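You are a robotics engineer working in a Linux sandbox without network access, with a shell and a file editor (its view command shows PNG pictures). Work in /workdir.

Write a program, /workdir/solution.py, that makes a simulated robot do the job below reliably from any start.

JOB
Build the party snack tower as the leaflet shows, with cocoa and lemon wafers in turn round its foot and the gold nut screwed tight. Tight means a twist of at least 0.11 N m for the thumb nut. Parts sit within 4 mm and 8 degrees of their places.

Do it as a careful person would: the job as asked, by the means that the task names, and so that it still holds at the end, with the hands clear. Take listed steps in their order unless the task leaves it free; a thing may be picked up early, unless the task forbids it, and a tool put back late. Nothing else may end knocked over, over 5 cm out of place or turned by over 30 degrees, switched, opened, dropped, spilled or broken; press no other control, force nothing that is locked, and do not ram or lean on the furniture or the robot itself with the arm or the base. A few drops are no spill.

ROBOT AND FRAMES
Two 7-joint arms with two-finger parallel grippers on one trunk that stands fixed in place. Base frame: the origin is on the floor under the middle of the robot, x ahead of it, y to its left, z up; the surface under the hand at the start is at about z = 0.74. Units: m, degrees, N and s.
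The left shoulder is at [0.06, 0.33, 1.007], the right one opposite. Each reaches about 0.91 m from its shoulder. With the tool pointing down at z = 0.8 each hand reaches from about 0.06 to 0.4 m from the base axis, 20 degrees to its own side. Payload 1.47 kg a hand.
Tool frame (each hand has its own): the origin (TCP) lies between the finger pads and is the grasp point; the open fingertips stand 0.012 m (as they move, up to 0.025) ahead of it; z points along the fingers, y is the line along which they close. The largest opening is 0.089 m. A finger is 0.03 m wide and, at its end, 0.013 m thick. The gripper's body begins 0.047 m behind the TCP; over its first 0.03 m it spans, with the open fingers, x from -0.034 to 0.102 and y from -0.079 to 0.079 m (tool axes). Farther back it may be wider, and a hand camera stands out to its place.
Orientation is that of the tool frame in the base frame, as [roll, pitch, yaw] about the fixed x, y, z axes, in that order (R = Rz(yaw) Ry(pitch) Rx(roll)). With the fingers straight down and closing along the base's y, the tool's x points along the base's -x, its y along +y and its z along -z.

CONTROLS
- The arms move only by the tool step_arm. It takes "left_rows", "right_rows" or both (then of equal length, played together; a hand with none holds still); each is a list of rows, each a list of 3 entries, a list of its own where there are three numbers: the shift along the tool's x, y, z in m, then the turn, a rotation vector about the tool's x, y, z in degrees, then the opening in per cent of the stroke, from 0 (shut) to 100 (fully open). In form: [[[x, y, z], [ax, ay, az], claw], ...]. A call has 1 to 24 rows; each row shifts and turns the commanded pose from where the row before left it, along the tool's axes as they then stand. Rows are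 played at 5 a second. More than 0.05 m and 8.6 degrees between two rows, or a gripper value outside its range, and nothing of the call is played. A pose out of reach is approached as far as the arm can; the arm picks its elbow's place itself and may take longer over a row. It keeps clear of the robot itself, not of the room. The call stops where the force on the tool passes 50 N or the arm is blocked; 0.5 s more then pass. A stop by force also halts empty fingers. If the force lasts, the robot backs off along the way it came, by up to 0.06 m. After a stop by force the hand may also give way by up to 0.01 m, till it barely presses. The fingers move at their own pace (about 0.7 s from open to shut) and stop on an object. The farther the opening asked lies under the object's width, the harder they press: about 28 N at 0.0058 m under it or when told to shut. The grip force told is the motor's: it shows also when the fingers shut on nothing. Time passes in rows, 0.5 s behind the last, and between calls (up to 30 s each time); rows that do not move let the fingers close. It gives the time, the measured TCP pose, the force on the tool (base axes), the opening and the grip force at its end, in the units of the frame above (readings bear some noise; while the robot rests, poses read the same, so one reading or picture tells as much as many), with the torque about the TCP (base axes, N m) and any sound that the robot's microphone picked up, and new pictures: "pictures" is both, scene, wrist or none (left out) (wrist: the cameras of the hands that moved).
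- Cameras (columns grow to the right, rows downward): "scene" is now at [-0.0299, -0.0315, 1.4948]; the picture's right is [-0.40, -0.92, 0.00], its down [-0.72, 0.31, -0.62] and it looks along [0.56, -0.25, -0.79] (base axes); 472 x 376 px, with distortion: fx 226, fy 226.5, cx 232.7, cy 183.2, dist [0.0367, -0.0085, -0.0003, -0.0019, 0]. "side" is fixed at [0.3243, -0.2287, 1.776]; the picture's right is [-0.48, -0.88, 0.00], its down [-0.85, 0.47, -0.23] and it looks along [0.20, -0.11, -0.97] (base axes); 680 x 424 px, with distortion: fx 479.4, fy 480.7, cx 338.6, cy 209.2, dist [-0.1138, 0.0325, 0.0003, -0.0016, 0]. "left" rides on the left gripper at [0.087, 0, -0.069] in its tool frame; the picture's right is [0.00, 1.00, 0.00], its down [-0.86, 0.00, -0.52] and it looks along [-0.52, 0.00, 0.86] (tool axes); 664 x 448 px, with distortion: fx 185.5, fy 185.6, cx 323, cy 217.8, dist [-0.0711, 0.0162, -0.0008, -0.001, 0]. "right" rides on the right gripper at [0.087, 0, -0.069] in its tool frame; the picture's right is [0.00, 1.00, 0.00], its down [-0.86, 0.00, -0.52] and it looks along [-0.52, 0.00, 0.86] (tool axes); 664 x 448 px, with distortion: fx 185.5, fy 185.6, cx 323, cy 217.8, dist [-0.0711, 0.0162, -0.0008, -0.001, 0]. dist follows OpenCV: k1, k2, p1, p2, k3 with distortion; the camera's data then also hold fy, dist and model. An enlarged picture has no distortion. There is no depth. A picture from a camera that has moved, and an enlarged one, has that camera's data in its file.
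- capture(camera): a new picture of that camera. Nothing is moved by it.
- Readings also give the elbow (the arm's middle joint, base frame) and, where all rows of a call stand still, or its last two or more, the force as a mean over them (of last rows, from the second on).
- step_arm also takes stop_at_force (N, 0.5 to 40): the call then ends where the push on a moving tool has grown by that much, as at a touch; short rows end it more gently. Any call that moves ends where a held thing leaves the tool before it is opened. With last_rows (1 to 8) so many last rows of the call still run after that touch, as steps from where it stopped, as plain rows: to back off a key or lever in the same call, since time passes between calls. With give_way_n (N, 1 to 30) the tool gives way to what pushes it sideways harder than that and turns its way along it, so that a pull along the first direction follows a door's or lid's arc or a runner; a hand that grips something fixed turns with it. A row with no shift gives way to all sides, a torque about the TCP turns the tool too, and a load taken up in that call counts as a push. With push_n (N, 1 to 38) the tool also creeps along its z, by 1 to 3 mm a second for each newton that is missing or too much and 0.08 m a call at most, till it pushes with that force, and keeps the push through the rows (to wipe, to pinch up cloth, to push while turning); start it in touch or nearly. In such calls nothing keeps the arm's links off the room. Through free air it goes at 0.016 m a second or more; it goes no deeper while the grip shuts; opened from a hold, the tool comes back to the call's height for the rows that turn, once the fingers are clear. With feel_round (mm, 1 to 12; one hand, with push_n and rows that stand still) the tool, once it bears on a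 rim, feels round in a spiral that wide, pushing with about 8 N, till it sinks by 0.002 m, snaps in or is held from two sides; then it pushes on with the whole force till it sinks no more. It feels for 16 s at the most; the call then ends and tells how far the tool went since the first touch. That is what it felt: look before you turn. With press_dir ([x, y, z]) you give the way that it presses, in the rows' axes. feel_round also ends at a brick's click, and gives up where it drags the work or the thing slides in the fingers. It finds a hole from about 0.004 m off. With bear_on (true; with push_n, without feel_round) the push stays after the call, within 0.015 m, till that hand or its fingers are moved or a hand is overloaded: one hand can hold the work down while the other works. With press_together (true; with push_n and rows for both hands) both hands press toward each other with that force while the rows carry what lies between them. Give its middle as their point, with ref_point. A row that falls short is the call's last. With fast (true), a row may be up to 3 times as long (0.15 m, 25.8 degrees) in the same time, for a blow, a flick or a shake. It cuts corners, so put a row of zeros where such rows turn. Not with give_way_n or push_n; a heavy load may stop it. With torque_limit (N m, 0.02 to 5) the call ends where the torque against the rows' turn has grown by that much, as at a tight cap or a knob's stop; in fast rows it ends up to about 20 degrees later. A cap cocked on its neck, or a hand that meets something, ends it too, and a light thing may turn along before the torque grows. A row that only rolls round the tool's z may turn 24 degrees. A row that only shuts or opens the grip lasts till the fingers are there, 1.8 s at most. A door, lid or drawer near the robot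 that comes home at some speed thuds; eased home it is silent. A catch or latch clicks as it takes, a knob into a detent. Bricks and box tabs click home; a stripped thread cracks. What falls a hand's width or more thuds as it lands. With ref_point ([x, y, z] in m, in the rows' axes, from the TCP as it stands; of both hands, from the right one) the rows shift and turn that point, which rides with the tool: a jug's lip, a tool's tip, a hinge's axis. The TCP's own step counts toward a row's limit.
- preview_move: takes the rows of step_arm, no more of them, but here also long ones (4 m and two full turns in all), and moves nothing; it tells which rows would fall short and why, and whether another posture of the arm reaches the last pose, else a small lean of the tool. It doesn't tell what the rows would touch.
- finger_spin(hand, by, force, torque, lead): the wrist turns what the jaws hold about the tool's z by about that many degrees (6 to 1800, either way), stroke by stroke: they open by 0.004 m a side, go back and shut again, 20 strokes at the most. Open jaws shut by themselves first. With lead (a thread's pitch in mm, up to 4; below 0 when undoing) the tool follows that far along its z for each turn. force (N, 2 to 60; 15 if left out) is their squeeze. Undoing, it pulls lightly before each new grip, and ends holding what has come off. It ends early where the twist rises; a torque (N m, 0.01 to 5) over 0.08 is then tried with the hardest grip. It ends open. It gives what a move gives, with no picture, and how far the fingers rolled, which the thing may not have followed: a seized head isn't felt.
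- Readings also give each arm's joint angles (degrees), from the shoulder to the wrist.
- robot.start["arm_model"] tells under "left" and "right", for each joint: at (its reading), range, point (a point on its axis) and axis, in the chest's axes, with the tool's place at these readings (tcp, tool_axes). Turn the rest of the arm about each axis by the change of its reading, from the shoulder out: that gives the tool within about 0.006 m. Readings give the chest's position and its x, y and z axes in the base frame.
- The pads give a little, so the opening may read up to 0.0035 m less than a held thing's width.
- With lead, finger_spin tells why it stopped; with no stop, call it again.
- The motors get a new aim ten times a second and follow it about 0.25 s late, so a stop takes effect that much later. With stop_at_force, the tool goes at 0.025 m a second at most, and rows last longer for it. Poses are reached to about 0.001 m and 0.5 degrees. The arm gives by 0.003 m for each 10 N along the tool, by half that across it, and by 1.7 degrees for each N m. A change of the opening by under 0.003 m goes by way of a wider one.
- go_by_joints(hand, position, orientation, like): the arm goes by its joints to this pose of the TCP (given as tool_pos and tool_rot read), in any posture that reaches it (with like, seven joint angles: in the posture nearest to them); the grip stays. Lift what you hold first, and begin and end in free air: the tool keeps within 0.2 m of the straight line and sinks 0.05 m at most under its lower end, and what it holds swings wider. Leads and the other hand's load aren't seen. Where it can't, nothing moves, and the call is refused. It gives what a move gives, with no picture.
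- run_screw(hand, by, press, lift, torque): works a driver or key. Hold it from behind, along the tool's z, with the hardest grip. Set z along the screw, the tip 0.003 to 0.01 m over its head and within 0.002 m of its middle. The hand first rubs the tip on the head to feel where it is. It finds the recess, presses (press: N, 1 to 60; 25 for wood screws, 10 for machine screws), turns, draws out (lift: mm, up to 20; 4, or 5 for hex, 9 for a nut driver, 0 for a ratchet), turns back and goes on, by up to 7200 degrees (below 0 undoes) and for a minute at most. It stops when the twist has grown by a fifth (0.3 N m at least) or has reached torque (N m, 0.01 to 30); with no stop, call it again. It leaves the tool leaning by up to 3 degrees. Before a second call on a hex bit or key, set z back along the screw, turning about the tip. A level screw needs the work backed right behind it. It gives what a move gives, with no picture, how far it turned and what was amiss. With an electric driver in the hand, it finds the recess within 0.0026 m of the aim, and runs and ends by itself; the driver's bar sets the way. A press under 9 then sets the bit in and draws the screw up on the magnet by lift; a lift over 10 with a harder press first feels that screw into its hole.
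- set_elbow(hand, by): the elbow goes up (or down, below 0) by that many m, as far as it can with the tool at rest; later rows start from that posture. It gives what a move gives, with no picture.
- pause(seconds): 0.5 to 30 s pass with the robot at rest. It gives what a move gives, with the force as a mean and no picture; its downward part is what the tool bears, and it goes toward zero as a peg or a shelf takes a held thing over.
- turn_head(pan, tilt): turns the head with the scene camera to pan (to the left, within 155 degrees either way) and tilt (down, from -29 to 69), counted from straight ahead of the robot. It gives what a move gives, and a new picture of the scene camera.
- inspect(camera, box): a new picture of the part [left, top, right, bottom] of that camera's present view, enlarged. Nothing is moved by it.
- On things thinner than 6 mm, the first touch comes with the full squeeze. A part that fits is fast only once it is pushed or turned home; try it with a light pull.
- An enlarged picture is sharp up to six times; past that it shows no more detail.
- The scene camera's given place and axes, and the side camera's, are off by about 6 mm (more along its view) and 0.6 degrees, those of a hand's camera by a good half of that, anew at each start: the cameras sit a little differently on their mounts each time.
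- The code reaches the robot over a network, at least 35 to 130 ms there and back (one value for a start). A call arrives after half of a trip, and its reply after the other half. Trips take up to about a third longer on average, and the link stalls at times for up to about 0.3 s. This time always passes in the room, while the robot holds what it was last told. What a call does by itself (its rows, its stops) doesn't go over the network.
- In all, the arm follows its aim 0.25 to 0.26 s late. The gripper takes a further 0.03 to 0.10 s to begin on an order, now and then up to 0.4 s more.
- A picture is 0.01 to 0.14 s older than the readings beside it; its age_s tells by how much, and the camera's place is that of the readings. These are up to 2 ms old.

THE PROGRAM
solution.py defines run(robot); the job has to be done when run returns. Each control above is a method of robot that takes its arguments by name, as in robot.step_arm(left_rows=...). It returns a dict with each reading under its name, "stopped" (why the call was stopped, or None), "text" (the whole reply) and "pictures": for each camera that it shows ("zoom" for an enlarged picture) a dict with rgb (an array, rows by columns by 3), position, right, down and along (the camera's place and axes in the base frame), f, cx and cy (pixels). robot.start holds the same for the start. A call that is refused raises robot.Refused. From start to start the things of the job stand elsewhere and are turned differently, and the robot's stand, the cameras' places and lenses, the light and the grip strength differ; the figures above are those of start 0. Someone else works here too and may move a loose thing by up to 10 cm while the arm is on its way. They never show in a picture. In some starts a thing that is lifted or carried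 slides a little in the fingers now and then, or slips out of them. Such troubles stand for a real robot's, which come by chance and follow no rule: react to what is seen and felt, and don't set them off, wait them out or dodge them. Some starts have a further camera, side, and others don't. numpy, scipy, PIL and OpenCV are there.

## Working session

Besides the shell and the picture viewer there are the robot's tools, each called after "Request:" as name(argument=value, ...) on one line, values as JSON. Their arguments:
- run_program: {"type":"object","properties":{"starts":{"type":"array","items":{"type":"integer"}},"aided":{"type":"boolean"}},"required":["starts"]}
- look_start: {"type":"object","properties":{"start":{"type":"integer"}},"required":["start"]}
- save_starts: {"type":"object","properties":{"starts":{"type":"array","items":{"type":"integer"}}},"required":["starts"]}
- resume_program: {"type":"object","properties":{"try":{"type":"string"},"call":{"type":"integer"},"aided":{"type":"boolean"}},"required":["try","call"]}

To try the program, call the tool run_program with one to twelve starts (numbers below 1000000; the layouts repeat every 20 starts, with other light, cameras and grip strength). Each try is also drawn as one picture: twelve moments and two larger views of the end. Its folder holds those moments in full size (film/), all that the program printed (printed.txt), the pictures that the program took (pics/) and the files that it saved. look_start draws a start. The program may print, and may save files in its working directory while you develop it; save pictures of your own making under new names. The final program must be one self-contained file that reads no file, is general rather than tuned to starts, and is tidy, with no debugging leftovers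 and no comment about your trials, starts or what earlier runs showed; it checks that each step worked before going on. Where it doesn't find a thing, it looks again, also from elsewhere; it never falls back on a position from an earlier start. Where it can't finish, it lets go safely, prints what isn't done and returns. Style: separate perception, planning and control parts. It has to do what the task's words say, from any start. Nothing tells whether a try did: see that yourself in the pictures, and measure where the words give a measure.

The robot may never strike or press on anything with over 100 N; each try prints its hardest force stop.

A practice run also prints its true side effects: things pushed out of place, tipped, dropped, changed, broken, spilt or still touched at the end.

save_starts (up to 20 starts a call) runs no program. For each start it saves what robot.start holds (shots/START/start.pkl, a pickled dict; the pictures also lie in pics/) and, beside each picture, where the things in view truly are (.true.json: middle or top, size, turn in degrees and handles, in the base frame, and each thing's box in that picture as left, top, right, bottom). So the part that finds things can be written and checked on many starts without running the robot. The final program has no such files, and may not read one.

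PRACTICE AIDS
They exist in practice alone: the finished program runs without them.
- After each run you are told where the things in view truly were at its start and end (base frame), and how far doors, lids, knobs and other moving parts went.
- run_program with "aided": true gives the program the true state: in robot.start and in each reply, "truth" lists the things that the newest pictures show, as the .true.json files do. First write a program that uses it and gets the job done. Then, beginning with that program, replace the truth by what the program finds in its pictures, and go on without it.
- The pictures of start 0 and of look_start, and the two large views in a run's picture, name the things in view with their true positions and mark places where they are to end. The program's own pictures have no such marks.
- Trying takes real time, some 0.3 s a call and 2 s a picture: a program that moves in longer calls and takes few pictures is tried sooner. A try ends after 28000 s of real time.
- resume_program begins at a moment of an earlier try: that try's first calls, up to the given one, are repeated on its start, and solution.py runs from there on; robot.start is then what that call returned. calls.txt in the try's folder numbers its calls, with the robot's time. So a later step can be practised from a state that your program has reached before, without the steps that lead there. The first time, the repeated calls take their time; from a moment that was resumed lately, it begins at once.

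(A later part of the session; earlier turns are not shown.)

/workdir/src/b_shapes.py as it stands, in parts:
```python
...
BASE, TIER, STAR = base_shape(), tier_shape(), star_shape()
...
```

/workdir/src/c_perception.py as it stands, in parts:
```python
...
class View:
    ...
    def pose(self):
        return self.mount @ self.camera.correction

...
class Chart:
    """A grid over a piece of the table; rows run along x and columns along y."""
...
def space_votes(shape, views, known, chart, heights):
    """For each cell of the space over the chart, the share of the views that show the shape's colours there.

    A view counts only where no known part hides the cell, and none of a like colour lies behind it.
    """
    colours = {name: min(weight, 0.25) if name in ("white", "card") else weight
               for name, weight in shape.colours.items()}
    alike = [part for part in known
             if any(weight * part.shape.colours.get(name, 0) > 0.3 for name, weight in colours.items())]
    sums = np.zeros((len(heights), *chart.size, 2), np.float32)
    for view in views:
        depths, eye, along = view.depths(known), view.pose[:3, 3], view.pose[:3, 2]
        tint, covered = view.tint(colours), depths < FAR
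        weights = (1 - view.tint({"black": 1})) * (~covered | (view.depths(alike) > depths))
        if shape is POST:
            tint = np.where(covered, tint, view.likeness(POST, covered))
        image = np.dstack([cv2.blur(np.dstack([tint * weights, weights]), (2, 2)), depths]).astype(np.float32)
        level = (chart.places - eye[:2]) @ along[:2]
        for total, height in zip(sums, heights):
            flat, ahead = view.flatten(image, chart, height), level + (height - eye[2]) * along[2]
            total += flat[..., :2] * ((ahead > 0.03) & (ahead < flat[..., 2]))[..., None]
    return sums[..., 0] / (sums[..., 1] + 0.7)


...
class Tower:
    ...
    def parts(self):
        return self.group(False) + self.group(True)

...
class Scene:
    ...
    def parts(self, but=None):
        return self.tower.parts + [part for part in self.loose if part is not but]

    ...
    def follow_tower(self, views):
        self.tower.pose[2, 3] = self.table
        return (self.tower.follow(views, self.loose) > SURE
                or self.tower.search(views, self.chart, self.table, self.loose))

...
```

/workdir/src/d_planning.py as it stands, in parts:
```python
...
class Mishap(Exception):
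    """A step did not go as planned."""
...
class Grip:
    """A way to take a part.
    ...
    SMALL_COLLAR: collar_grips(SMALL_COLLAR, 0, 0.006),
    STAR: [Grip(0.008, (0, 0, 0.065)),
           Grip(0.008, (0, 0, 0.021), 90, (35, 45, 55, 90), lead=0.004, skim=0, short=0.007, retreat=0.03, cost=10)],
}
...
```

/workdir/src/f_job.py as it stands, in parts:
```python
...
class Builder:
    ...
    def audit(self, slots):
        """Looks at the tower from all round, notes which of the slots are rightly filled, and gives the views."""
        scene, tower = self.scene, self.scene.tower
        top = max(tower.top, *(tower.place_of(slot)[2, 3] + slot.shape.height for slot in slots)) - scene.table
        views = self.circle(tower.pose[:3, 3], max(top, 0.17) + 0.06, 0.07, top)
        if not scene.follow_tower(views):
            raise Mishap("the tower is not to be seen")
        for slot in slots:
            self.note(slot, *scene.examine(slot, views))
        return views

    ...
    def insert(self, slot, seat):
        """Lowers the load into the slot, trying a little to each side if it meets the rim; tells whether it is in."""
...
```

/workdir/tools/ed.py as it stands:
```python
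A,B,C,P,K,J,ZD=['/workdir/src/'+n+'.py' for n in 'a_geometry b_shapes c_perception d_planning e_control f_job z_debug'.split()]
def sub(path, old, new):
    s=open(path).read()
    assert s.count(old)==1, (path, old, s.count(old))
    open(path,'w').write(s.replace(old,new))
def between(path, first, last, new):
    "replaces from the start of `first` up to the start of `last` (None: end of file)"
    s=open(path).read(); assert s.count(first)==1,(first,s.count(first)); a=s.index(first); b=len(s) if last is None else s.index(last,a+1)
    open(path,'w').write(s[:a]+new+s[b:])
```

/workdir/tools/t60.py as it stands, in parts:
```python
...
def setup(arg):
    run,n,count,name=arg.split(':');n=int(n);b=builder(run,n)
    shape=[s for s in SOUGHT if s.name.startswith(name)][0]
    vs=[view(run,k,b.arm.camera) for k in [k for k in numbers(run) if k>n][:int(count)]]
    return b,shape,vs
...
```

Request:
run_program(starts=[14,16,17,18,19,20,31,32])

```text
start 14: the program ran to its end; ended at 1553 s after 738 calls; force stops 0; side effects: none; picture: runs/034_start14/film.png
truly, at the start (base frame, m): tower base middle [0.395, -0.145, 0.757], turned -90.0 degrees; six-sided post middle [0.59, -0.385, 0.831], turned -90.0 degrees; cocoa wafer middle [0.365, -0.273, 0.786], turned -24.0 degrees; lemon wafer middle [0.418, -0.346, 0.786], turned 33.0 degrees; cocoa wafer middle [0.274, -0.172, 0.786], turned 95.0 degrees; lemon wafer middle [0.513, -0.559, 0.786], turned -74.0 degrees; cocoa wafer middle [0.452, -0.419, 0.786], turned -121.0 degrees; lemon wafer middle [0.444, -0.496, 0.786], turned -121.0 degrees; upper tier middle [0.578, -0.235, 0.753], turned -94.0 degrees; mint roll middle [0.466, -0.269, 0.775], turned -65.0 degrees; mint roll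 middle [0.271, -0.014, 0.775], turned -165.0 degrees; mint roll middle [0.543, -0.363, 0.775], turned 147.0 degrees; mint roll middle [0.369, -0.36, 0.775], turned 95.0 degrees; mint roll middle [0.517, -0.426, 0.775], turned -59.0 degrees; mint roll middle [0.587, -0.52, 0.775], turned -35.0 degrees; large gold collar middle [0.388, 0.047, 0.757], turned -98.0 degrees
truly, at the end (base frame, m): tower base middle [0.396, -0.146, 0.757], turned -89.0 degrees; six-sided post middle [0.396, -0.146, 0.838], turned -89.0 degrees; cocoa wafer middle [0.342, -0.146, 0.798], turned 91.0 degrees; lemon wafer middle [0.37, -0.193, 0.798], turned -29.0 degrees; cocoa wafer middle [0.422, -0.098, 0.798], turned 151.0 degrees; lemon wafer middle [0.45, -0.145, 0.798], turned 91.0 degrees; cocoa wafer middle [0.424, -0.192, 0.798], turned -149.0 degrees; lemon wafer middle [0.368, -0.099, 0.798], turned 31.0 degrees; upper tier middle [0.396, -0.146, 0.9], turned 91.0 degrees; mint roll middle [0.354, -0.147, 0.927], turned -152.0 degrees; mint roll middle [0.374, -0.11, 0.927], turned -116.0 degrees; mint roll middle [0.375, -0.183, 0.927], turned -153.0 degrees; mint roll middle [0.438, -0.145, 0.927], turned -33.0 degrees; mint roll middle [0.417, -0.11, 0.927], turned -30.0 degrees; mint roll middle [0.417, -0.182, 0.927], turned 180.0 degrees; large gold collar middle [0.396, -0.148, 0.769], turned 137.0 degrees
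DROPS ['lemon wafer', 'small collar', 'mint roll']
Mishap: the lemon wafer has slipped out of the fingers.
Mishap: things have been moved.
Mishap: the mint roll has slipped out of the fingers.
Mishap: the mint roll has slipped out of the fingers.
Mishap: the small collar has slipped out of the fingers.
The tower is built and its nut is tight.

start 16: the program ran to its end; ended at 1295 s after 634 calls; force stops 0; side effects: none; picture: runs/034_start16/film.png
truly, at the start (base frame, m): tower base middle [0.34, -0.163, 0.757], turned -93.0 degrees; six-sided post middle [0.54, -0.385, 0.831], turned -90.0 degrees; cocoa wafer middle [0.304, -0.508, 0.786], turned -9.0 degrees; lemon wafer middle [0.407, -0.495, 0.786], turned 115.0 degrees; cocoa wafer middle [0.384, -0.358, 0.786], turned 83.0 degrees; lemon wafer middle [0.237, -0.325, 0.786], turned 92.0 degrees; cocoa wafer middle [0.273, -0.452, 0.786], turned -142.0 degrees; lemon wafer middle [0.396, -0.415, 0.786], turned -97.0 degrees; upper tier middle [0.533, -0.248, 0.753], turned -85.0 degrees; mint roll middle [0.466, -0.584, 0.775], turned -78.0 degrees; mint roll middle [0.463, -0.432, 0.775], turned -93.0 degrees; mint roll middle [0.302, -0.339, 0.775], turned -171.0 degrees; mint roll middle [0.533, -0.513, 0.775], turned 93.0 degrees; mint roll middle [0.648, -0.449, 0.775], turned -89.0 degrees; mint roll middle [0.478, -0.055, 0.775], turned -34.0 degrees; large gold collar middle [0.334, 0.046, 0.757], turned -91.0 degrees
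truly, at the end (base frame, m): tower base middle [0.339, -0.163, 0.757], turned -93.0 degrees; six-sided post middle [0.338, -0.163, 0.838], turned 87.0 degrees; cocoa wafer middle [0.393, -0.166, 0.798], turned -93.0 degrees; lemon wafer middle [0.362, -0.212, 0.798], turned -153.0 degrees; cocoa wafer middle [0.309, -0.208, 0.798], turned 147.0 degrees; lemon wafer middle [0.369, -0.117, 0.798], turned 147.0 degrees; cocoa wafer middle [0.314, -0.114, 0.798], turned 26.0 degrees; lemon wafer middle [0.286, -0.16, 0.798], turned -93.0 degrees; upper tier middle [0.339, -0.163, 0.9], turned 87.0 degrees; mint roll middle [0.381, -0.166, 0.927], turned -82.0 degrees; mint roll middle [0.316, -0.199, 0.927], turned 129.0 degrees; mint roll middle [0.297, -0.161, 0.927], turned 126.0 degrees; mint roll middle [0.362, -0.128, 0.927], turned 74.0 degrees; mint roll middle [0.358, -0.201, 0.927], turned -66.0 degrees; mint roll middle [0.32, -0.126, 0.927], turned -122.0 degrees; large gold collar middle [0.339, -0.162, 0.769], turned -124.0 degrees
DROPS ['star', 'large collar', 'mint roll']
Mishap: the large collar has slipped out of the fingers.
Mishap: the mint roll has slipped out of the fingers.
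Mishap: the star has slipped out of the fingers.
The tower is built and its nut is tight.

start 17: the program ran to its end; ended at 1357 s after 653 calls; force stops 0; side effects: none; picture: runs/034_start17/film.png
truly, at the start (base frame, m): tower base middle [0.389, -0.232, 0.757], turned -89.0 degrees; six-sided post middle [0.59, -0.435, 0.831], turned -90.0 degrees; cocoa wafer middle [0.484, -0.438, 0.786], turned -170.0 degrees; lemon wafer middle [0.621, -0.134, 0.786], turned 44.0 degrees; cocoa wafer middle [0.38, -0.454, 0.786], turned -110.0 degrees; lemon wafer middle [0.384, -0.398, 0.786], turned -162.0 degrees; cocoa wafer middle [0.597, -0.66, 0.786], turned 121.0 degrees; lemon wafer middle [0.509, -0.597, 0.786], turned -173.0 degrees; upper tier middle [0.585, -0.305, 0.753], turned -90.0 degrees; mint roll middle [0.289, -0.419, 0.775], turned 59.0 degrees; mint roll middle [0.393, -0.35, 0.775], turned 68.0 degrees; mint roll middle [0.315, -0.467, 0.775], turned -137.0 degrees; mint roll middle [0.316, -0.532, 0.775], turned 48.0 degrees; mint roll middle [0.593, -0.201, 0.775], turned 129.0 degrees; mint roll middle [0.473, -0.387, 0.775], turned 155.0 degrees; large gold collar middle [0.381, 0.024, 0.757], turned -90.0 degrees
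truly, at the end (base frame, m): tower base middle [0.387, -0.231, 0.757], turned -89.0 degrees; six-sided post middle [0.387, -0.23, 0.838], turned -29.0 degrees; cocoa wafer middle [0.333, -0.232, 0.798], turned -89.0 degrees; lemon wafer middle [0.442, -0.23, 0.798], turned -89.0 degrees; cocoa wafer middle [0.413, -0.184, 0.798], turned 151.0 degrees; lemon wafer middle [0.362, -0.277, 0.798], turned -29.0 degrees; cocoa wafer middle [0.416, -0.277, 0.798], turned -149.0 degrees; lemon wafer middle [0.36, -0.184, 0.798], turned 31.0 degrees; upper tier middle [0.387, -0.231, 0.9], turned 31.0 degrees; mint roll middle [0.366, -0.195, 0.927], turned -59.0 degrees; mint roll middle [0.429, -0.231, 0.927], turned -32.0 degrees; mint roll middle [0.407, -0.194, 0.927], turned -3.0 degrees; mint roll middle [0.345, -0.232, 0.927], turned -4.0 degrees; mint roll middle [0.409, -0.267, 0.927], turned 55.0 degrees; mint roll middle [0.367, -0.267, 0.927], turned 6.0 degrees; large gold collar middle [0.387, -0.23, 0.769], turned -49.0 degrees
DROPS ['nut', 'large collar', 'mint roll']
Mishap: the large collar has slipped out of the fingers.
Mishap: the nut has slipped out of the fingers.
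Mishap: the mint roll has slipped out of the fingers.
Mishap: the mint roll has slipped out of the fingers.
The tower is built and its nut is tight.

start 18: the program ran to its end; ended at 583 s after 319 calls; force stops 0; side effects: none; picture: runs/034_start18/film.png
truly, at the start (base frame, m): tower base middle [0.41, -0.215, 0.757], turned -98.0 degrees; six-sided post middle [0.59, -0.435, 0.831], turned -90.0 degrees; cocoa wafer middle [0.416, -0.458, 0.786], turned 78.0 degrees; lemon wafer middle [0.399, -0.37, 0.786], turned 89.0 degrees; cocoa wafer middle [0.468, -0.526, 0.786], turned -124.0 degrees; lemon wafer middle [0.312, -0.404, 0.786], turned -173.0 degrees; cocoa wafer middle [0.282, -0.355, 0.786], turned -103.0 degrees; lemon wafer middle [0.457, -0.591, 0.786], turned 36.0 degrees; upper tier middle [0.585, -0.305, 0.753], turned -90.0 degrees; mint roll middle [0.569, -0.118, 0.775], turned 16.0 degrees; mint roll middle [0.496, -0.428, 0.775], turned 173.0 degrees; mint roll middle [0.374, -0.493, 0.775], turned -103.0 degrees; mint roll middle [0.521, -0.59, 0.775], turned 69.0 degrees; mint roll middle [0.477, -0.355, 0.775], turned -106.0 degrees; mint roll middle [0.516, -0.533, 0.775], turned -178.0 degrees; large gold collar middle [0.392, 0.009, 0.757], turned -9.0 degrees
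truly, at the end (base frame, m): tower base middle [0.409, -0.215, 0.757], turned -98.0 degrees; six-sided post middle [0.409, -0.215, 0.838], turned 82.0 degrees; cocoa wafer middle [0.463, -0.224, 0.798], turned 82.0 degrees; lemon wafer middle [0.428, -0.265, 0.798], turned 21.0 degrees; cocoa wafer middle [0.375, -0.258, 0.798], turned -38.0 degrees; lemon wafer middle [0.443, -0.172, 0.798], turned -38.0 degrees; cocoa wafer middle [0.388, -0.165, 0.798], turned 22.0 degrees; lemon wafer middle [0.356, -0.208, 0.798], turned 82.0 degrees; upper tier middle [0.401, -0.207, 0.926], turned 138.0 degrees; mint roll middle [0.569, -0.118, 0.775], turned 16.0 degrees; mint roll middle [0.496, -0.428, 0.775], turned 173.0 degrees; mint roll middle [0.374, -0.493, 0.775], turned -103.0 degrees; mint roll middle [0.521, -0.59, 0.775], turned 69.0 degrees; mint roll middle [0.477, -0.355, 0.775], turned -106.0 degrees; mint roll middle [0.516, -0.533, 0.775], turned -178.0 degrees; large gold collar middle [0.409, -0.215, 0.769], turned 70.0 degrees
DROPS ['small collar', 'upper tier', 'mint roll']
Mishap: the upper tier has slipped out of the fingers.
Mishap: no upper tier is to be found.
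Giving up the step with the upper tier does not come off
Not done: 1 x upper tier not in place, 1 x nut not in place, 6 x mint roll not in place, 1 x small collar not in place, 1 x star not in place, nut not tight.

start 19: the program ran to its end; ended at 923 s after 425 calls; force stops 0; side effects: tower nut on the floor; picture: runs/034_start19/film.png
truly, at the start (base frame, m): tower base middle [0.428, -0.155, 0.757], turned -98.0 degrees; six-sided post middle [0.64, -0.385, 0.831], turned -90.0 degrees; cocoa wafer middle [0.435, -0.509, 0.786], turned -138.0 degrees; lemon wafer middle [0.623, -0.084, 0.786], turned 151.0 degrees; cocoa wafer middle [0.443, -0.344, 0.786], turned -170.0 degrees; lemon wafer middle [0.491, -0.536, 0.786], turned -93.0 degrees; cocoa wafer middle [0.463, -0.434, 0.786], turned -75.0 degrees; lemon wafer middle [0.549, -0.455, 0.786], turned -47.0 degrees; upper tier middle [0.644, -0.265, 0.753], turned -92.0 degrees; mint roll middle [0.441, -0.286, 0.775], turned -13.0 degrees; mint roll middle [0.365, -0.468, 0.775], turned -143.0 degrees; mint roll middle [0.693, -0.445, 0.775], turned -153.0 degrees; mint roll middle [0.688, -0.073, 0.775], turned -52.0 degrees; mint roll middle [0.72, -0.534, 0.775], turned 114.0 degrees; mint roll middle [0.382, -0.289, 0.775], turned -118.0 degrees; large gold collar middle [0.435, 0.051, 0.757], turned -83.0 degrees
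truly, at the end (base frame, m): tower base middle [0.426, -0.155, 0.757], turned -98.0 degrees; six-sided post middle [0.426, -0.155, 0.838], turned 22.0 degrees; cocoa wafer middle [0.393, -0.198, 0.798], turned 142.0 degrees; lemon wafer middle [0.372, -0.149, 0.798], turned -98.0 degrees; cocoa wafer middle [0.405, -0.105, 0.798], turned -157.0 degrees; lemon wafer middle [0.459, -0.112, 0.798], turned -38.0 degrees; cocoa wafer middle [0.48, -0.163, 0.798], turned 82.0 degrees; lemon wafer middle [0.446, -0.205, 0.798], turned -158.0 degrees; upper tier middle [0.427, -0.155, 0.9], turned -98.0 degrees; mint roll middle [0.441, -0.286, 0.775], turned -13.0 degrees; mint roll middle [0.365, -0.468, 0.775], turned -143.0 degrees; mint roll middle [0.693, -0.445, 0.775], turned -153.0 degrees; mint roll middle [0.688, -0.073, 0.775], turned -52.0 degrees; mint roll middle [0.72, -0.534, 0.775], turned 114.0 degrees; mint roll middle [0.382, -0.289, 0.775], turned -118.0 degrees; large gold collar middle [0.426, -0.155, 0.769], turned -154.0 degrees
DROPS ['nut', 'cocoa wafer', 'mint roll']
Mishap: the cocoa wafer has slipped out of the fingers.
Mishap: the nut has slipped out of the fingers.
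Mishap: no nut is to be found.
Giving up the step with the nut does not come off
Not done: 1 x nut not in place, 6 x mint roll not in place, 1 x small collar not in place, 1 x star not in place, nut not tight.

start 20: the program ran to its end; ended at 1596 s after 688 calls; force stops 0; side effects: none; picture: runs/034_start20/film.png
truly, at the start (base frame, m): tower base middle [0.504, -0.238, 0.757], turned -87.0 degrees; six-sided post middle [0.69, -0.485, 0.831], turned -90.0 degrees; cocoa wafer middle [0.5, -0.391, 0.786], turned 31.0 degrees; lemon wafer middle [0.447, -0.552, 0.786], turned -171.0 degrees; cocoa wafer middle [0.477, -0.48, 0.786], turned -154.0 degrees; lemon wafer middle [0.403, -0.64, 0.786], turned -67.0 degrees; cocoa wafer middle [0.605, -0.468, 0.786], turned -10.0 degrees; lemon wafer middle [0.732, -0.522, 0.786], turned -75.0 degrees; upper tier middle [0.674, -0.372, 0.753], turned -90.0 degrees; mint roll middle [0.389, -0.589, 0.775], turned 173.0 degrees; mint roll middle [0.728, -0.183, 0.775], turned -74.0 degrees; mint roll middle [0.678, -0.256, 0.775], turned 145.0 degrees; mint roll middle [0.485, -0.623, 0.775], turned -52.0 degrees; mint roll middle [0.694, -0.619, 0.775], turned -68.0 degrees; mint roll middle [0.51, -0.528, 0.775], turned -37.0 degrees; large gold collar middle [0.479, -0.045, 0.757], turned -82.0 degrees
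truly, at the end (base frame, m): tower base middle [0.502, -0.238, 0.757], turned -91.0 degrees; six-sided post middle [0.502, -0.238, 0.838], turned -31.0 degrees; cocoa wafer middle [0.53, -0.285, 0.798], turned 29.0 degrees; lemon wafer middle [0.476, -0.191, 0.798], turned -151.0 degrees; cocoa wafer middle [0.448, -0.237, 0.798], turned -91.0 degrees; lemon wafer middle [0.475, -0.284, 0.798], turned -30.0 degrees; cocoa wafer middle [0.53, -0.191, 0.798], turned 149.0 degrees; lemon wafer middle [0.557, -0.238, 0.798], turned 89.0 degrees; upper tier middle [0.503, -0.238, 0.9], turned 149.0 degrees; mint roll middle [0.523, -0.274, 0.927], turned 110.0 degrees; mint roll middle [0.483, -0.201, 0.927], turned 149.0 degrees; mint roll middle [0.524, -0.202, 0.927], turned 36.0 degrees; mint roll middle [0.481, -0.274, 0.927], turned 39.0 degrees; mint roll middle [0.545, -0.239, 0.927], turned 77.0 degrees; mint roll middle [0.461, -0.237, 0.927], turned 114.0 degrees; large gold collar middle [0.501, -0.236, 0.769], turned -58.0 degrees
DROPS ['star', 'cocoa wafer', 'mint roll']
Mishap: the cocoa wafer has slipped out of the fingers.
Mishap: the mint roll has slipped out of the fingers.
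Mishap: the mint roll has slipped out of the fingers.
Mishap: the small collar was not between the fingers.
Mishap: the star has slipped out of the fingers.
Mishap: no star is to be found.
Giving up the step with the star does not come off
Not done: 1 x star not in place.

start 31: the program ran to its end; ended at 692 s after 377 calls; force stops 0; side effects: none; picture: runs/034_start31/film.png
truly, at the start (base frame, m): tower base middle [0.513, -0.157, 0.757], turned -90.0 degrees; six-sided post middle [0.69, -0.385, 0.831], turned -90.0 degrees; cocoa wafer middle [0.478, -0.487, 0.786], turned -68.0 degrees; lemon wafer middle [0.529, -0.28, 0.786], turned -4.0 degrees; cocoa wafer middle [0.593, -0.381, 0.786], turned 9.0 degrees; lemon wafer middle [0.494, -0.326, 0.786], turned 149.0 degrees; cocoa wafer middle [0.421, -0.344, 0.786], turned -136.0 degrees; lemon wafer middle [0.487, -0.39, 0.786], turned 172.0 degrees; upper tier middle [0.678, -0.25, 0.753], turned 90.0 degrees; mint roll middle [0.622, -0.447, 0.775], turned 133.0 degrees; mint roll middle [0.41, -0.529, 0.775], turned -73.0 degrees; mint roll middle [0.65, -0.587, 0.775], turned -100.0 degrees; mint roll middle [0.723, -0.508, 0.775], turned 148.0 degrees; mint roll middle [0.586, -0.54, 0.775], turned 21.0 degrees; mint roll middle [0.539, -0.49, 0.775], turned 149.0 degrees; large gold collar middle [0.466, 0.058, 0.757], turned -92.0 degrees
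truly, at the end (base frame, m): tower base middle [0.511, -0.157, 0.757], turned -90.0 degrees; six-sided post middle [0.511, -0.157, 0.838], turned -91.0 degrees; cocoa wafer middle [0.538, -0.204, 0.798], turned 30.0 degrees; lemon wafer middle [0.566, -0.156, 0.798], turned 90.0 degrees; cocoa wafer middle [0.457, -0.158, 0.798], turned 90.0 degrees; lemon wafer middle [0.483, -0.11, 0.798], turned -150.0 degrees; cocoa wafer middle [0.537, -0.11, 0.798], turned 150.0 degrees; lemon wafer middle [0.483, -0.204, 0.798], turned 150.0 degrees; upper tier middle [0.511, -0.157, 0.9], turned -29.0 degrees; mint roll middle [0.622, -0.447, 0.775], turned 133.0 degrees; mint roll middle [0.41, -0.529, 0.775], turned -73.0 degrees; mint roll middle [0.65, -0.587, 0.775], turned -100.0 degrees; mint roll middle [0.723, -0.508, 0.775], turned 148.0 degrees; mint roll middle [0.586, -0.54, 0.775], turned 21.0 degrees; mint roll middle [0.539, -0.49, 0.775], turned 149.0 degrees; large gold collar middle [0.511, -0.157, 0.769], turned -64.0 degrees
DROPS ['small collar', 'upper tier', 'mint roll']
Mishap: the upper tier has slipped out of the fingers.
Mishap: the tower is not to be seen.
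Mishap: the tower is not to be seen.
Mishap: the tower is not to be seen.
Mishap: the tower is not to be seen.
Mishap: the tower is not to be seen.
Mishap: the tower is not to be seen.
Mishap: the tower is not to be seen.
Mishap: the tower is not to be seen.
Mishap: the tower is not to be seen.
Giving up the step with the upper tier does not come off
Not done: 1 x upper tier not in place, 1 x nut not in place, 6 x mint roll not in place, 1 x small collar not in place, 1 x star not in place, nut not tight.

start 32: the program ran to its end; ended at 607 s after 324 calls; force stops 0; side effects: none; picture: runs/034_start32/film.png
truly, at the start (base frame, m): tower base middle [0.445, -0.145, 0.757], turned -90.0 degrees; six-sided post middle [0.64, -0.385, 0.831], turned -90.0 degrees; cocoa wafer middle [0.36, -0.415, 0.786], turned -108.0 degrees; lemon wafer middle [0.491, -0.298, 0.786], turned 147.0 degrees; cocoa wafer middle [0.571, -0.54, 0.786], turned -74.0 degrees; lemon wafer middle [0.455, -0.447, 0.786], turned -67.0 degrees; cocoa wafer middle [0.369, -0.495, 0.786], turned 74.0 degrees; lemon wafer middle [0.747, -0.46, 0.786], turned 134.0 degrees; upper tier middle [0.612, -0.288, 0.753], turned -89.0 degrees; mint roll middle [0.531, -0.384, 0.775], turned -78.0 degrees; mint roll middle [0.616, -0.53, 0.775], turned 140.0 degrees; mint roll middle [0.441, -0.262, 0.775], turned -97.0 degrees; mint roll middle [0.419, -0.368, 0.775], turned 148.0 degrees; mint roll middle [0.418, -0.313, 0.775], turned 37.0 degrees; mint roll middle [0.538, -0.429, 0.775], turned -12.0 degrees; large gold collar middle [0.435, 0.056, 0.757], turned -85.0 degrees
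truly, at the end (base frame, m): tower base middle [0.444, -0.144, 0.757], turned -90.0 degrees; six-sided post middle [0.441, -0.143, 0.839], turned -30.0 degrees; cocoa wafer middle [0.473, -0.095, 0.799], turned 150.0 degrees; lemon wafer middle [0.499, -0.144, 0.798], turned -90.0 degrees; cocoa wafer middle [0.39, -0.145, 0.798], turned -90.0 degrees; lemon wafer middle [0.417, -0.097, 0.798], turned 30.0 degrees; cocoa wafer middle [0.472, -0.193, 0.799], turned -150.0 degrees; lemon wafer middle [0.415, -0.194, 0.799], turned 150.0 degrees; upper tier middle [0.47, -0.159, 0.882], turned -100.0 degrees; mint roll middle [0.531, -0.384, 0.775], turned -78.0 degrees; mint roll middle [0.616, -0.53, 0.775], turned 140.0 degrees; mint roll middle [0.441, -0.262, 0.775], turned -97.0 degrees; mint roll middle [0.419, -0.368, 0.775], turned 148.0 degrees; mint roll middle [0.418, -0.313, 0.775], turned 37.0 degrees; mint roll middle [0.538, -0.429, 0.775], turned -12.0 degrees; large gold collar middle [0.444, -0.145, 0.769], turned 152.0 degrees
DROPS ['upper tier', 'small collar', 'mint roll']
Mishap: the upper tier has slipped out of the fingers.
Mishap: the tower is not to be seen.
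Mishap: the tower is not to be seen.
Mishap: no upper tier is to be found.
Giving up the step with the upper tier does not come off
Not done: 1 x upper tier not in place, 1 x nut not in place, 6 x mint roll not in place, 1 x small collar not in place, 1 x star not in place, nut not tight.
```

```bash
cd /workdir; for s in 18 31 32 20; do r=runs/034_start$s; echo "== $r"; grep -E "DROPTEST|MISHAP|FOUND|GIVEUP|END|EXAM upper|STATE|   tower" $r/log.txt | awk '/DROPTEST (upper|star)/{f=1} f' | cut -c1-130 | uniq | head -22; done; cat tools/t59.py
```

```text
== runs/034_start18
DROPTEST upper tier 0.99
MISHAP #279 the upper tier has slipped out of the fingers
STATE 279 t490
   tower 43 (408.6 -214.9 738.6 y21.6 t0.0) moved [0.3 -0.2 -0.2] lean [0.2 -0.1 1.0]
EXAM upper tier not seen
   tower 22 (408.7 -215.0 738.8 y21.6 t0.0) moved [0.2 -0.1 -0.1] lean [-0.1 -1.6 1.3]
FOUND upper tier 5
   tower 28 (409.0 -215.0 738.9 y21.8 t0.0) moved [0.3 -0.0 0.0] lean [0.7 -0.3 0.9]
   tower 19 (408.5 -214.5 739.3 y-3.6 t0.0) moved [1.5 -0.5 0.5] lean [1.8 -1.4 1.3]
   tower 20 (408.5 -214.7 738.9 y9.2 t0.0) moved [1.5 -0.7 0.1] lean [1.6 -1.8 0.2]
   tower 28 (409.0 -214.8 739.1 y21.8 t0.0) moved [2.0 -0.8 0.2] lean [0.9 -0.5 0.9]
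   tower 23 (409.1 -214.7 738.8 y27.5 t0.0) moved [2.1 -0.7 -0.1] lean [1.2 -0.5 -0.3]
   tower 18 (408.5 -214.7 738.9 y44.2 t0.0) moved [1.5 -0.7 0.0] lean [2.0 1.5 -1.3]
   tower 28 (409.1 -215.0 739.0 y21.8 t0.0) moved [0.0 -0.2 -0.1] lean [0.8 -0.4 1.0]
FOUND upper tier 7
   tower 28 (409.1 -215.1 738.8 y21.9 t0.0) moved [0.0 -0.0 -0.0] lean [0.7 -0.4 1.0]
   tower 19 (408.5 -214.6 739.3 y-3.6 t0.0) moved [1.5 -0.6 0.4] lean [1.8 -1.3 1.3]
   tower 20 (408.5 -214.8 738.9 y9.5 t0.0) moved [1.5 -0.8 0.0] lean [1.1 -1.6 0.6]
   tower 28 (409.0 -214.8 739.0 y21.8 t0.0) moved [2.0 -0.8 0.2] lean [1.0 -0.5 1.4]
   tower 23 (409.1 -214.7 738.8 y27.6 t0.0) moved [2.1 -0.7 -0.0] lean [1.4 0.1 0.4]
   tower 17 (409.0 -214.3 739.3 y44.4 t0.0) moved [2.0 -0.3 0.4] lean [1.9 1.2 -0.2]
   tower 28 (409.1 -215.0 739.0 y21.9 t0.0) moved [0.0 -0.2 -0.1] lean [0.5 -0.1 0.8]
== runs/034_start31
DROPTEST upper tier 1.81
MISHAP #292 the upper tier has slipped out of the fingers
STATE 292 t502
   tower 33 (511.0 -157.1 739.2 y-29.4 t0.0) moved [0.1 0.1 0.0] lean [-0.1 0.2 -0.3]
   tower 24 (510.9 -157.0 739.7 y-54.9 t0.0) moved [-1.1 -0.0 0.6] lean [-0.1 0.1 0.3]
   tower 24 (510.9 -157.0 739.7 y-37.6 t0.0) moved [-1.1 -0.0 0.6] lean [-0.1 0.2 1.6]
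   tower 33 (511.1 -157.1 739.1 y-29.4 t0.0) moved [-0.9 -0.1 -0.0] lean [-0.1 0.1 0.6]
   tower 21 (510.9 -157.1 739.6 y-14.1 t0.0) moved [-1.1 -0.1 0.4] lean [-0.1 0.2 1.8]
   tower 23 (511.0 -157.1 739.5 y-3.6 t0.0) moved [-1.0 -0.1 0.4] lean [-0.0 0.2 1.1]
   tower 33 (511.1 -157.1 739.1 y-29.4 t0.0) moved [0.0 -0.0 -0.0] lean [0.5 0.1 -0.5]
MISHAP #302 the tower is not to be seen
STATE 302 t518
   tower 33 (511.2 -157.0 739.2 y-29.4 t0.0) moved [0.2 0.0 0.0] lean [-0.1 0.1 -0.5]
   tower 25 (511.1 -156.9 739.8 y-54.9 t0.0) moved [-0.9 0.1 0.6] lean [-0.1 0.2 0.6]
   tower 24 (511.1 -156.9 739.7 y-37.5 t0.0) moved [-0.9 0.1 0.5] lean [-0.1 0.2 2.2]
   tower 33 (511.2 -157.1 739.2 y-29.4 t0.0) moved [-0.8 -0.1 0.1] lean [-0.1 0.2 0.9]
   tower 21 (511.1 -157.0 739.6 y-13.9 t0.0) moved [-0.9 0.0 0.5] lean [-0.1 0.2 1.9]
   tower 23 (511.1 -157.0 739.5 y-3.6 t0.0) moved [-0.9 -0.0 0.3] lean [0.0 0.2 1.3]
   tower 33 (511.2 -157.0 739.2 y-29.4 t0.0) moved [0.0 0.0 0.0] lean [0.6 0.1 -0.4]
MISHAP #311 the tower is not to be seen
STATE 311 t539
   tower 33 (511.2 -157.0 739.3 y-29.3 t0.0) moved [-0.0 0.1 0.1] lean [-0.4 -0.5 -0.3]
== runs/034_start32
DROPTEST upper tier 0.72
MISHAP #266 the upper tier has slipped out of the fingers
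STATE 266 t477
   tower 37 (444.1 -144.5 738.9 y-30.1 t0.0) moved [-0.3 -0.3 0.4] lean [-0.1 -2.7 0.1]
   tower 27 (444.2 -144.6 738.7 y-51.9 t0.0) moved [1.2 0.4 0.1] lean [0.8 -2.2 2.1]
   tower 28 (444.2 -144.6 738.7 y-38.0 t0.0) moved [1.2 0.4 0.1] lean [0.1 -2.8 6.6]
   tower 38 (444.2 -144.4 738.9 y-30.0 t0.0) moved [1.2 0.6 0.3] lean [-0.2 -2.8 1.8]
   tower 25 (444.2 -144.7 738.6 y-18.2 t0.0) moved [1.2 0.3 0.0] lean [-0.8 -2.7 1.2]
   tower 24 (444.3 -144.7 738.5 y-4.0 t0.0) moved [1.3 0.3 -0.1] lean [-0.5 -2.6 -0.3]
   tower 34 (444.1 -144.5 739.1 y-30.0 t0.0) moved [-0.1 -0.1 0.2] lean [1.9 0.5 0.4]
MISHAP #276 the tower is not to be seen
STATE 276 t493
   tower 37 (444.3 -144.3 738.9 y-30.1 t0.0) moved [0.2 0.2 0.3] lean [0.2 -2.4 -0.5]
   tower 26 (444.5 -144.4 738.6 y-51.8 t0.0) moved [1.5 0.6 -0.0] lean [0.1 -3.4 -1.5]
   tower 28 (444.5 -144.4 738.7 y-38.2 t0.0) moved [1.5 0.6 0.1] lean [0.4 -2.5 4.3]
   tower 37 (444.4 -144.2 738.8 y-30.0 t0.0) moved [1.4 0.8 0.2] lean [-0.1 -2.7 1.6]
   tower 24 (444.6 -144.5 738.5 y-18.0 t0.0) moved [1.6 0.5 -0.1] lean [1.4 -2.7 2.8]
   tower 23 (444.6 -144.4 738.5 y-4.0 t0.0) moved [1.6 0.6 -0.1] lean [3.2 -0.9 3.6]
   tower 37 (444.3 -144.3 739.0 y-30.1 t0.0) moved [-0.1 -0.1 0.2] lean [0.2 -2.5 -0.5]
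MISHAP #285 the tower is not to be seen
STATE 285 t514
   tower 38 (444.1 -144.3 738.7 y-29.9 t0.0) moved [-0.1 0.0 0.1] lean [0.0 -2.6 -0.4]
== runs/034_start20
DROPTEST star 0.46
MISHAP #596 the star has slipped out of the fingers
STATE 596 t1236
   tower 53 (502.5 -237.9 738.5 y-30.3 t0.0) moved [-0.0 0.1 -0.6] lean [-0.0 0.1 -0.8]
   tower 53 (502.8 -238.0 738.4 y-30.3 t0.0) moved [0.3 -0.2 -0.7] lean [-0.0 0.1 -1.0]
FOUND star (521.8 -230.8 1016.1 y-58.2 t144.0)49 5
FOUND star (541.3 -262.0 904.3 y-58.6 t0.3)66 8
STATE 622 t1311
STATE 630 t1354
   tower 53 (502.7 -237.8 738.9 y-30.2 t0.0) moved [-0.1 0.2 -0.2] lean [0.0 0.1 -1.0]
   tower 53 (503.0 -237.8 738.5 y-30.2 t0.0) moved [0.3 -0.0 -0.6] lean [0.0 0.1 -1.0]
FOUND star (504.6 -186.1 887.7 y129.6 t39.9)42 5
FOUND star 8
   tower 54 (503.0 -237.7 738.4 y-30.3 t0.0) moved [-0.0 0.1 -0.7] lean [0.0 0.1 -0.9]
FOUND star (534.9 -234.2 859.3 y-60.5 t15.9)51 7
FOUND star 10
   tower 54 (503.0 -237.7 738.4 y-30.4 t0.0) moved [-0.0 0.1 -0.6] lean [0.0 0.1 -0.8]
FOUND star 11
STATE 685 t1592
MISHAP #685 no star is to be found
GIVEUP the step with the star does not come off
END t1596
exec(open('/workdir/tools/off2.py').read())
# t59.py RUN:CALL ... : the three audit views after a call, cropped round the tower
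rows=[]
for a in sys.argv[1:]:
    run,n=a.split(':'); n=int(n); b=builder(run,n); ims=[]
    c=b.scene.tower.pose[:3,3]+[0,0,0.09]
    for k in [k for k in numbers(run) if k>n][:3]:
        v=view(run,k,b.arm.camera); u=v.project(c[None])[0]; s=0.15*v.focal/np.linalg.norm(v.pose[:3,3]-c); z=160/s
        im=cv2.warpAffine(v.rgb,np.array([[z,0,160-z*u[0]],[0,z,160-z*u[1]]]),(320,320),flags=cv2.INTER_CUBIC)
        cv2.putText(im,'%s %d'%(run[4:],k),(5,20),0,0.6,(0,255,0),2); ims.append(im)
    rows.append(np.hstack(ims))
if len(rows)%2: rows.append(rows[0]*0)
cv2.imwrite('/workdir/view/a.png',np.vstack([np.hstack(rows[i:i+2]) for i in range(0,len(rows),2)])[...,::-1])
```

```bash
cd /workdir/tools; export OMP_NUM_THREADS=1; python3 t59.py 034_start18:279 034_start31:292 034_start32:266 034_start20:596 034_start20:630 034_start19:$(grep MISHAP ../runs/034_start19/log.txt | grep nut | head -1 | sed -E 's/MISHAP #([0-9]+).*/\1/'); awk '/STATE 622/{f=1} /STATE 630/{exit} f' ../runs/034_start20/log.txt | cut -c1-160; grep -B12 -A3 "small collar was not" ../runs/034_start20/log.txt | cut -c1-160
```

```text
STATE 622 t1311
RAKE star (547.5 -264.2 1014.4 y-150.0 t180.0) [41.6 -17.2 0.0]
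  #623 t1342 go_by z1.0398 e[0.4 0.1 -0.3] r F[0.3, -0.3, -0.4] Tz0.03 w0.0888 
  #624 t1344 step_1 z1.0403 e[0.3 0.2 0.2] r[-0.2 0.1 0.0] F[-0.1, 0.4, -0.1] Tz-0.03 w0.0001 
  #625 t1345 pause z1.0403 e[0.3 0.2 0.2] r[-0.2 0.1 0.0] F[-0.3, 0.8, -0.3] Tz0.02 w0.0001 
  look #626 f244
   check sta:70(0.1)
RAKE star (547.5 -264.1 1014.4 y-150.0 t180.0) [41.6 -17.2 0.0]
  #627 t1347 go_by z1.0591 e[0.7 0.0 -0.3] r F[0.6, -0.5, -0.4] Tz0.00 w0.0001 
  #628 t1349 step_5 z1.0341 e[-0.1 0.6 -0.3] r[-0.2 0.1 0.0] F[-0.9, -0.2, -0.2] Tz-0.02 w0.0001 
  #629 t1351 step_9 z1.0080 e[-0.2 -0.2 -0.4] r[-0.2 0.1 0.1] F[-0.6, -0.1, -0.3] Tz-0.01 w0.0001 
  #630 t1354 step_13 z1.1080 e[-0.4 -0.3 -0.4] r[-0.2 0.1 0.0] F[1.1, -0.7, -0.3] Tz0.01 w0.0001 
  #541 t1131 step_5 z1.0811 e[-0.4 -1.5 0.1] r[-0.1 -0.2 0.0] F[0.2, 0.9, 0.0] Tz0.01 w0.0269 
  #542 t1134 go_by z0.8991 e[-0.0 0.6 0.0] r F[0.7, -1.1, -0.1] Tz0.00 w0.0269 
  #543 t1136 step_6 z0.8733 e[-0.5 -0.4 -0.8] r[-0.0 -0.1 -0.1] F[0.3, 0.2, 0.1] Tz0.00 w0.0269 
  #544 t1137 step_1 z0.8738 e[-0.5 -0.3 -0.3] r[-0.0 0.0 -0.1] F[-1.1, 0.0, 0.4] Tz-0.01 w0.0146 
  #545 t1138 pause z0.8738 e[-0.5 -0.3 -0.3] r[-0.0 0.0 -0.1] F[-0.5, -0.8, 0.4] Tz0.01 w0.0146 
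  look #546 f246
   check sma:75(0.5)
  #547 t1140 step_1 z0.8736 e[0.6 -0.1 -0.2] r[-0.0 0.0 -0.1] F[-0.3, -0.1, 0.5] Tz0.01 w0.0146 
  #548 t1144 step_19 z0.7809 e[0.2 0.3 0.7] r[-0.0 0.0 -0.1] F[-0.2, 0.0, 0.2] Tz-0.01 w0.0146 
  #549 t1145 step_1 z0.7809 e[0.2 0.3 0.7] r[-0.0 0.0 -0.1] F[-0.1, -0.3, -0.2] Tz0.03 w0.0001 
  #550 t1146 step_1 z0.7810 e[0.3 0.3 0.8] r[-0.0 0.0 -0.1] F[0.1, 0.0, -0.2] Tz-0.03 w0.0147 
  #551 t1149 step_13 z0.8805 e[0.1 0.2 0.3] r[-0.0 0.0 -0.1] F[0.3, -0.1, 0.1] Tz0.03 w0.0147 
MISHAP #551 the small collar was not between the fingers
STATE 551 t1149
  #552 t1151 go_by z1.0245 e[-0.4 -0.4 -0.3] r F[0.4, 0.0, -0.3] Tz-0.01 w0.0147 
  #553 t1152 step_1 z1.0249 e[-0.1 -0.2 0.1] r[0.1 0.0 -0.0] F[-0.1, 0.1, 0.2] Tz0.01 w0.0885 
```

View /workdir/view/a.png

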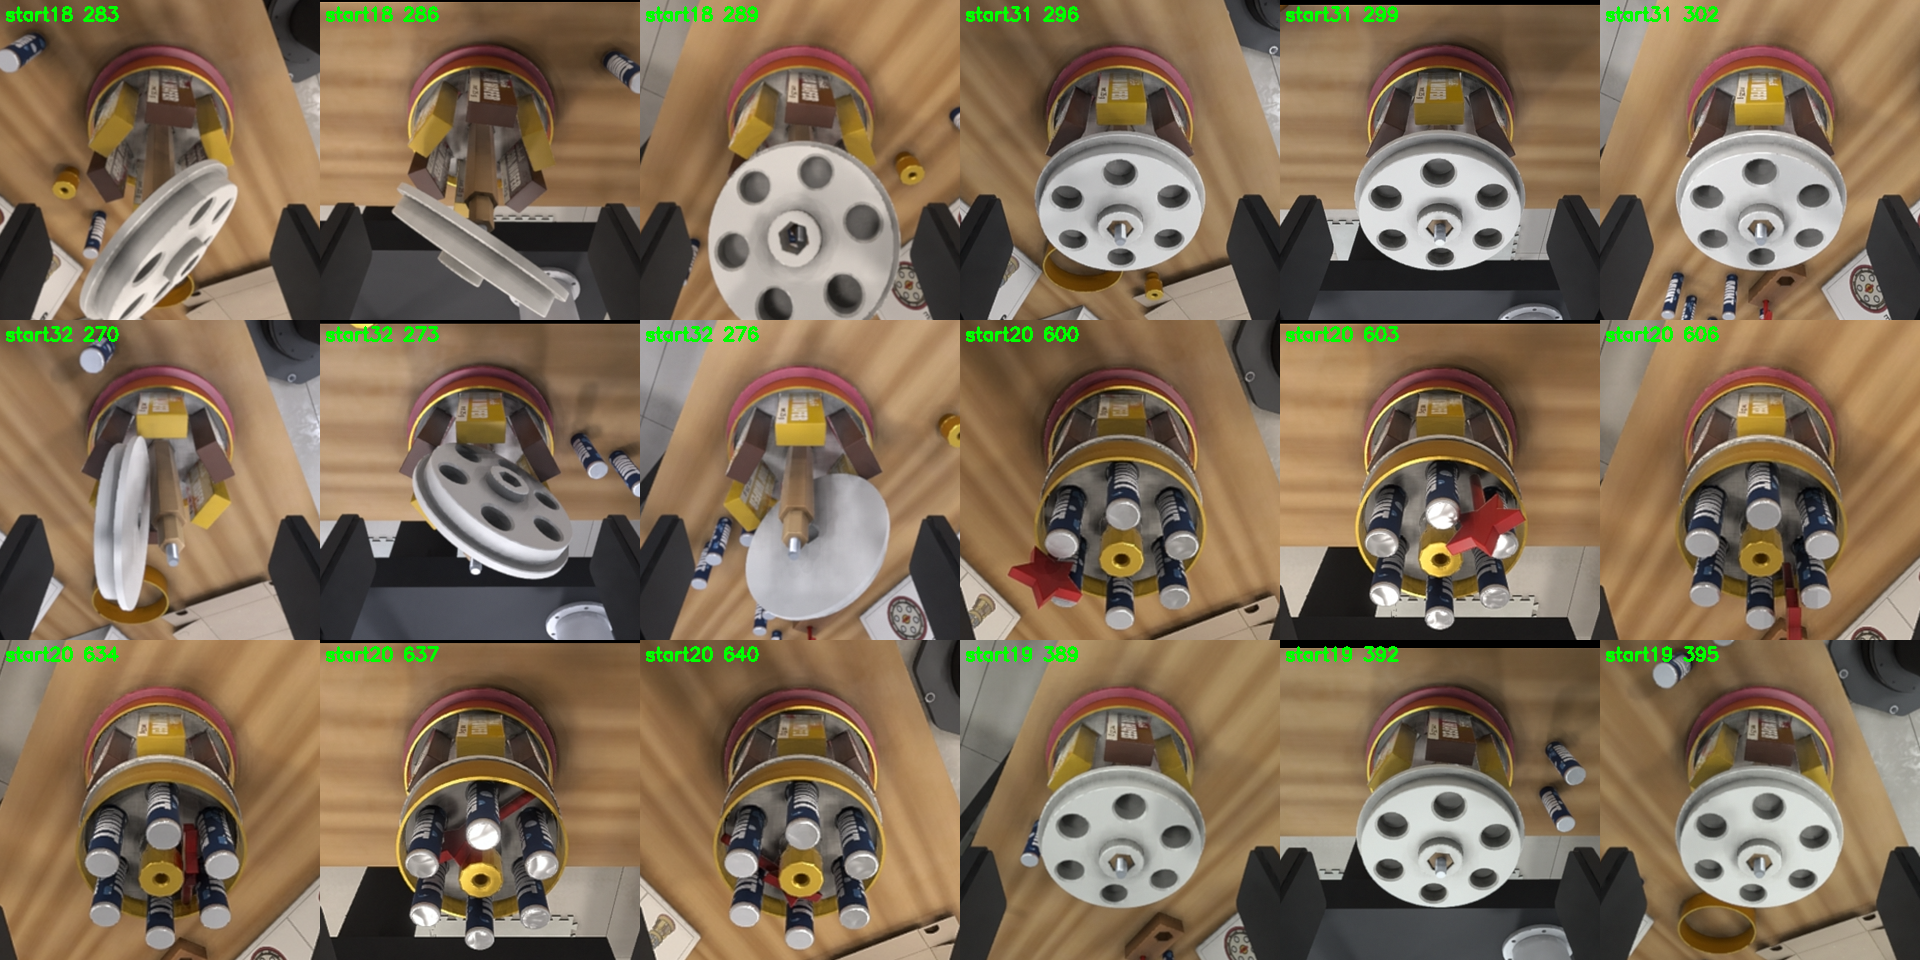

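```bash
cd /workdir; cat > /tmp/e.py <<'EOF'
from ed import *
sub(J, '''        if not scene.follow_tower(views):
            raise Mishap("the tower is not to be seen")
        for slot in slots:
''', '''        scene.follow_tower(views)
        for slot in slots:
''')
sub(C, '''    colours = {name: min(weight, 0.25) if name in ("white", "card") else weight
               for name, weight in shape.colours.items()}
''', '''    colours = {name: min(weight, 0.25) if name in ("white", "card") and shape is not TIER else weight
               for name, weight in shape.colours.items()}
''')
sub(P, '''    STAR: [Grip(0.008, (0, 0, 0.065)),
''', '''    STAR: [Grip(0.008, (0, 0, 0.065)), Grip(0.008, (0, 0, 0.076), leans=(0, 15), cost=15),
''')
EOF
cd tools; PYTHONPATH=. python3 /tmp/e.py
export OMP_NUM_THREADS=1; (python3 t62.py 034_start18:279:5:upper 034_start20:596:8:star > /tmp/a.txt 2>&1 &) ; python3 t62.py 034_start32:285:5:upper 034_start31:292:3:upper; sleep 10; cat /tmp/a.txt
```

```text
Traceback (most recent call last):
  File "/workdir/tools/t62.py", line 8, in <module>
    slots=[x for x in b.open_slots() if x.shape is shape]; part=s.having(shape)[-1]
                                                                ~~~~~~~~~~~~~~~^^^^
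IndexError: list index out of rangeTraceback (most recent call last):
  File "/workdir/tools/t62.py", line 8, in <module>
    slots=[x for x in b.open_slots() if x.shape is shape]; part=s.having(shape)[-1]
                                                                ~~~~~~~~~~~~~~~^^^^
IndexError: list index out of range
```

```bash
cd /workdir/tools; export OMP_NUM_THREADS=1; python3 t60.py 034_start18:279:5:upper 034_start32:285:5:upper 034_start31:292:3:upper
cat > /tmp/t.py <<'EOF'
import sys; sys.path.insert(0,'/workdir/tools')
from t60 import *
b,shape,vs=setup('034_start18:279:5:upper'); s=b.scene
chart = Chart(s.tower.pose[:2,3]-0.15, s.tower.pose[:2,3]+0.15, 0.004); hs=np.arange(0.002,0.26,0.004)
sh=space_votes(shape,vs,s.parts(),chart,s.table+hs)
ims=[cv2.resize(sh[k],None,fx=2,fy=2) for k in range(1,65,2)]
cv2.imwrite('/workdir/view/b.png',(np.vstack([np.hstack(ims[i:i+8]) for i in range(0,32,8)])*255).clip(0,255))
print(sh.max())
EOF
python3 /tmp/t.py
```

```text
034_start18:279:5:upper 40 35@38 26@27 25@15 25@22 24@14 23@30 (407.3 -213.7 916.5 y-122.7 t45.8) 5+5s
034_start32:285:5:upper 40 29@33 26@22 25@20 25@21 24@14 24@1 (324.6 -68.5 818.4 y141.6 t80.2) 4+6s
034_start31:292:3:upper 40 36@14 32@26 32@31 31@9 31@19 31@18 (388.2 -97.3 839.7 y71.5 t77.2) 2+4s
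0.87719303[ WARN:0@2.135] global loadsave.cpp:1063 imwrite_ Unsupported depth image for selected encoder is fallbacked to CV_8U.
```

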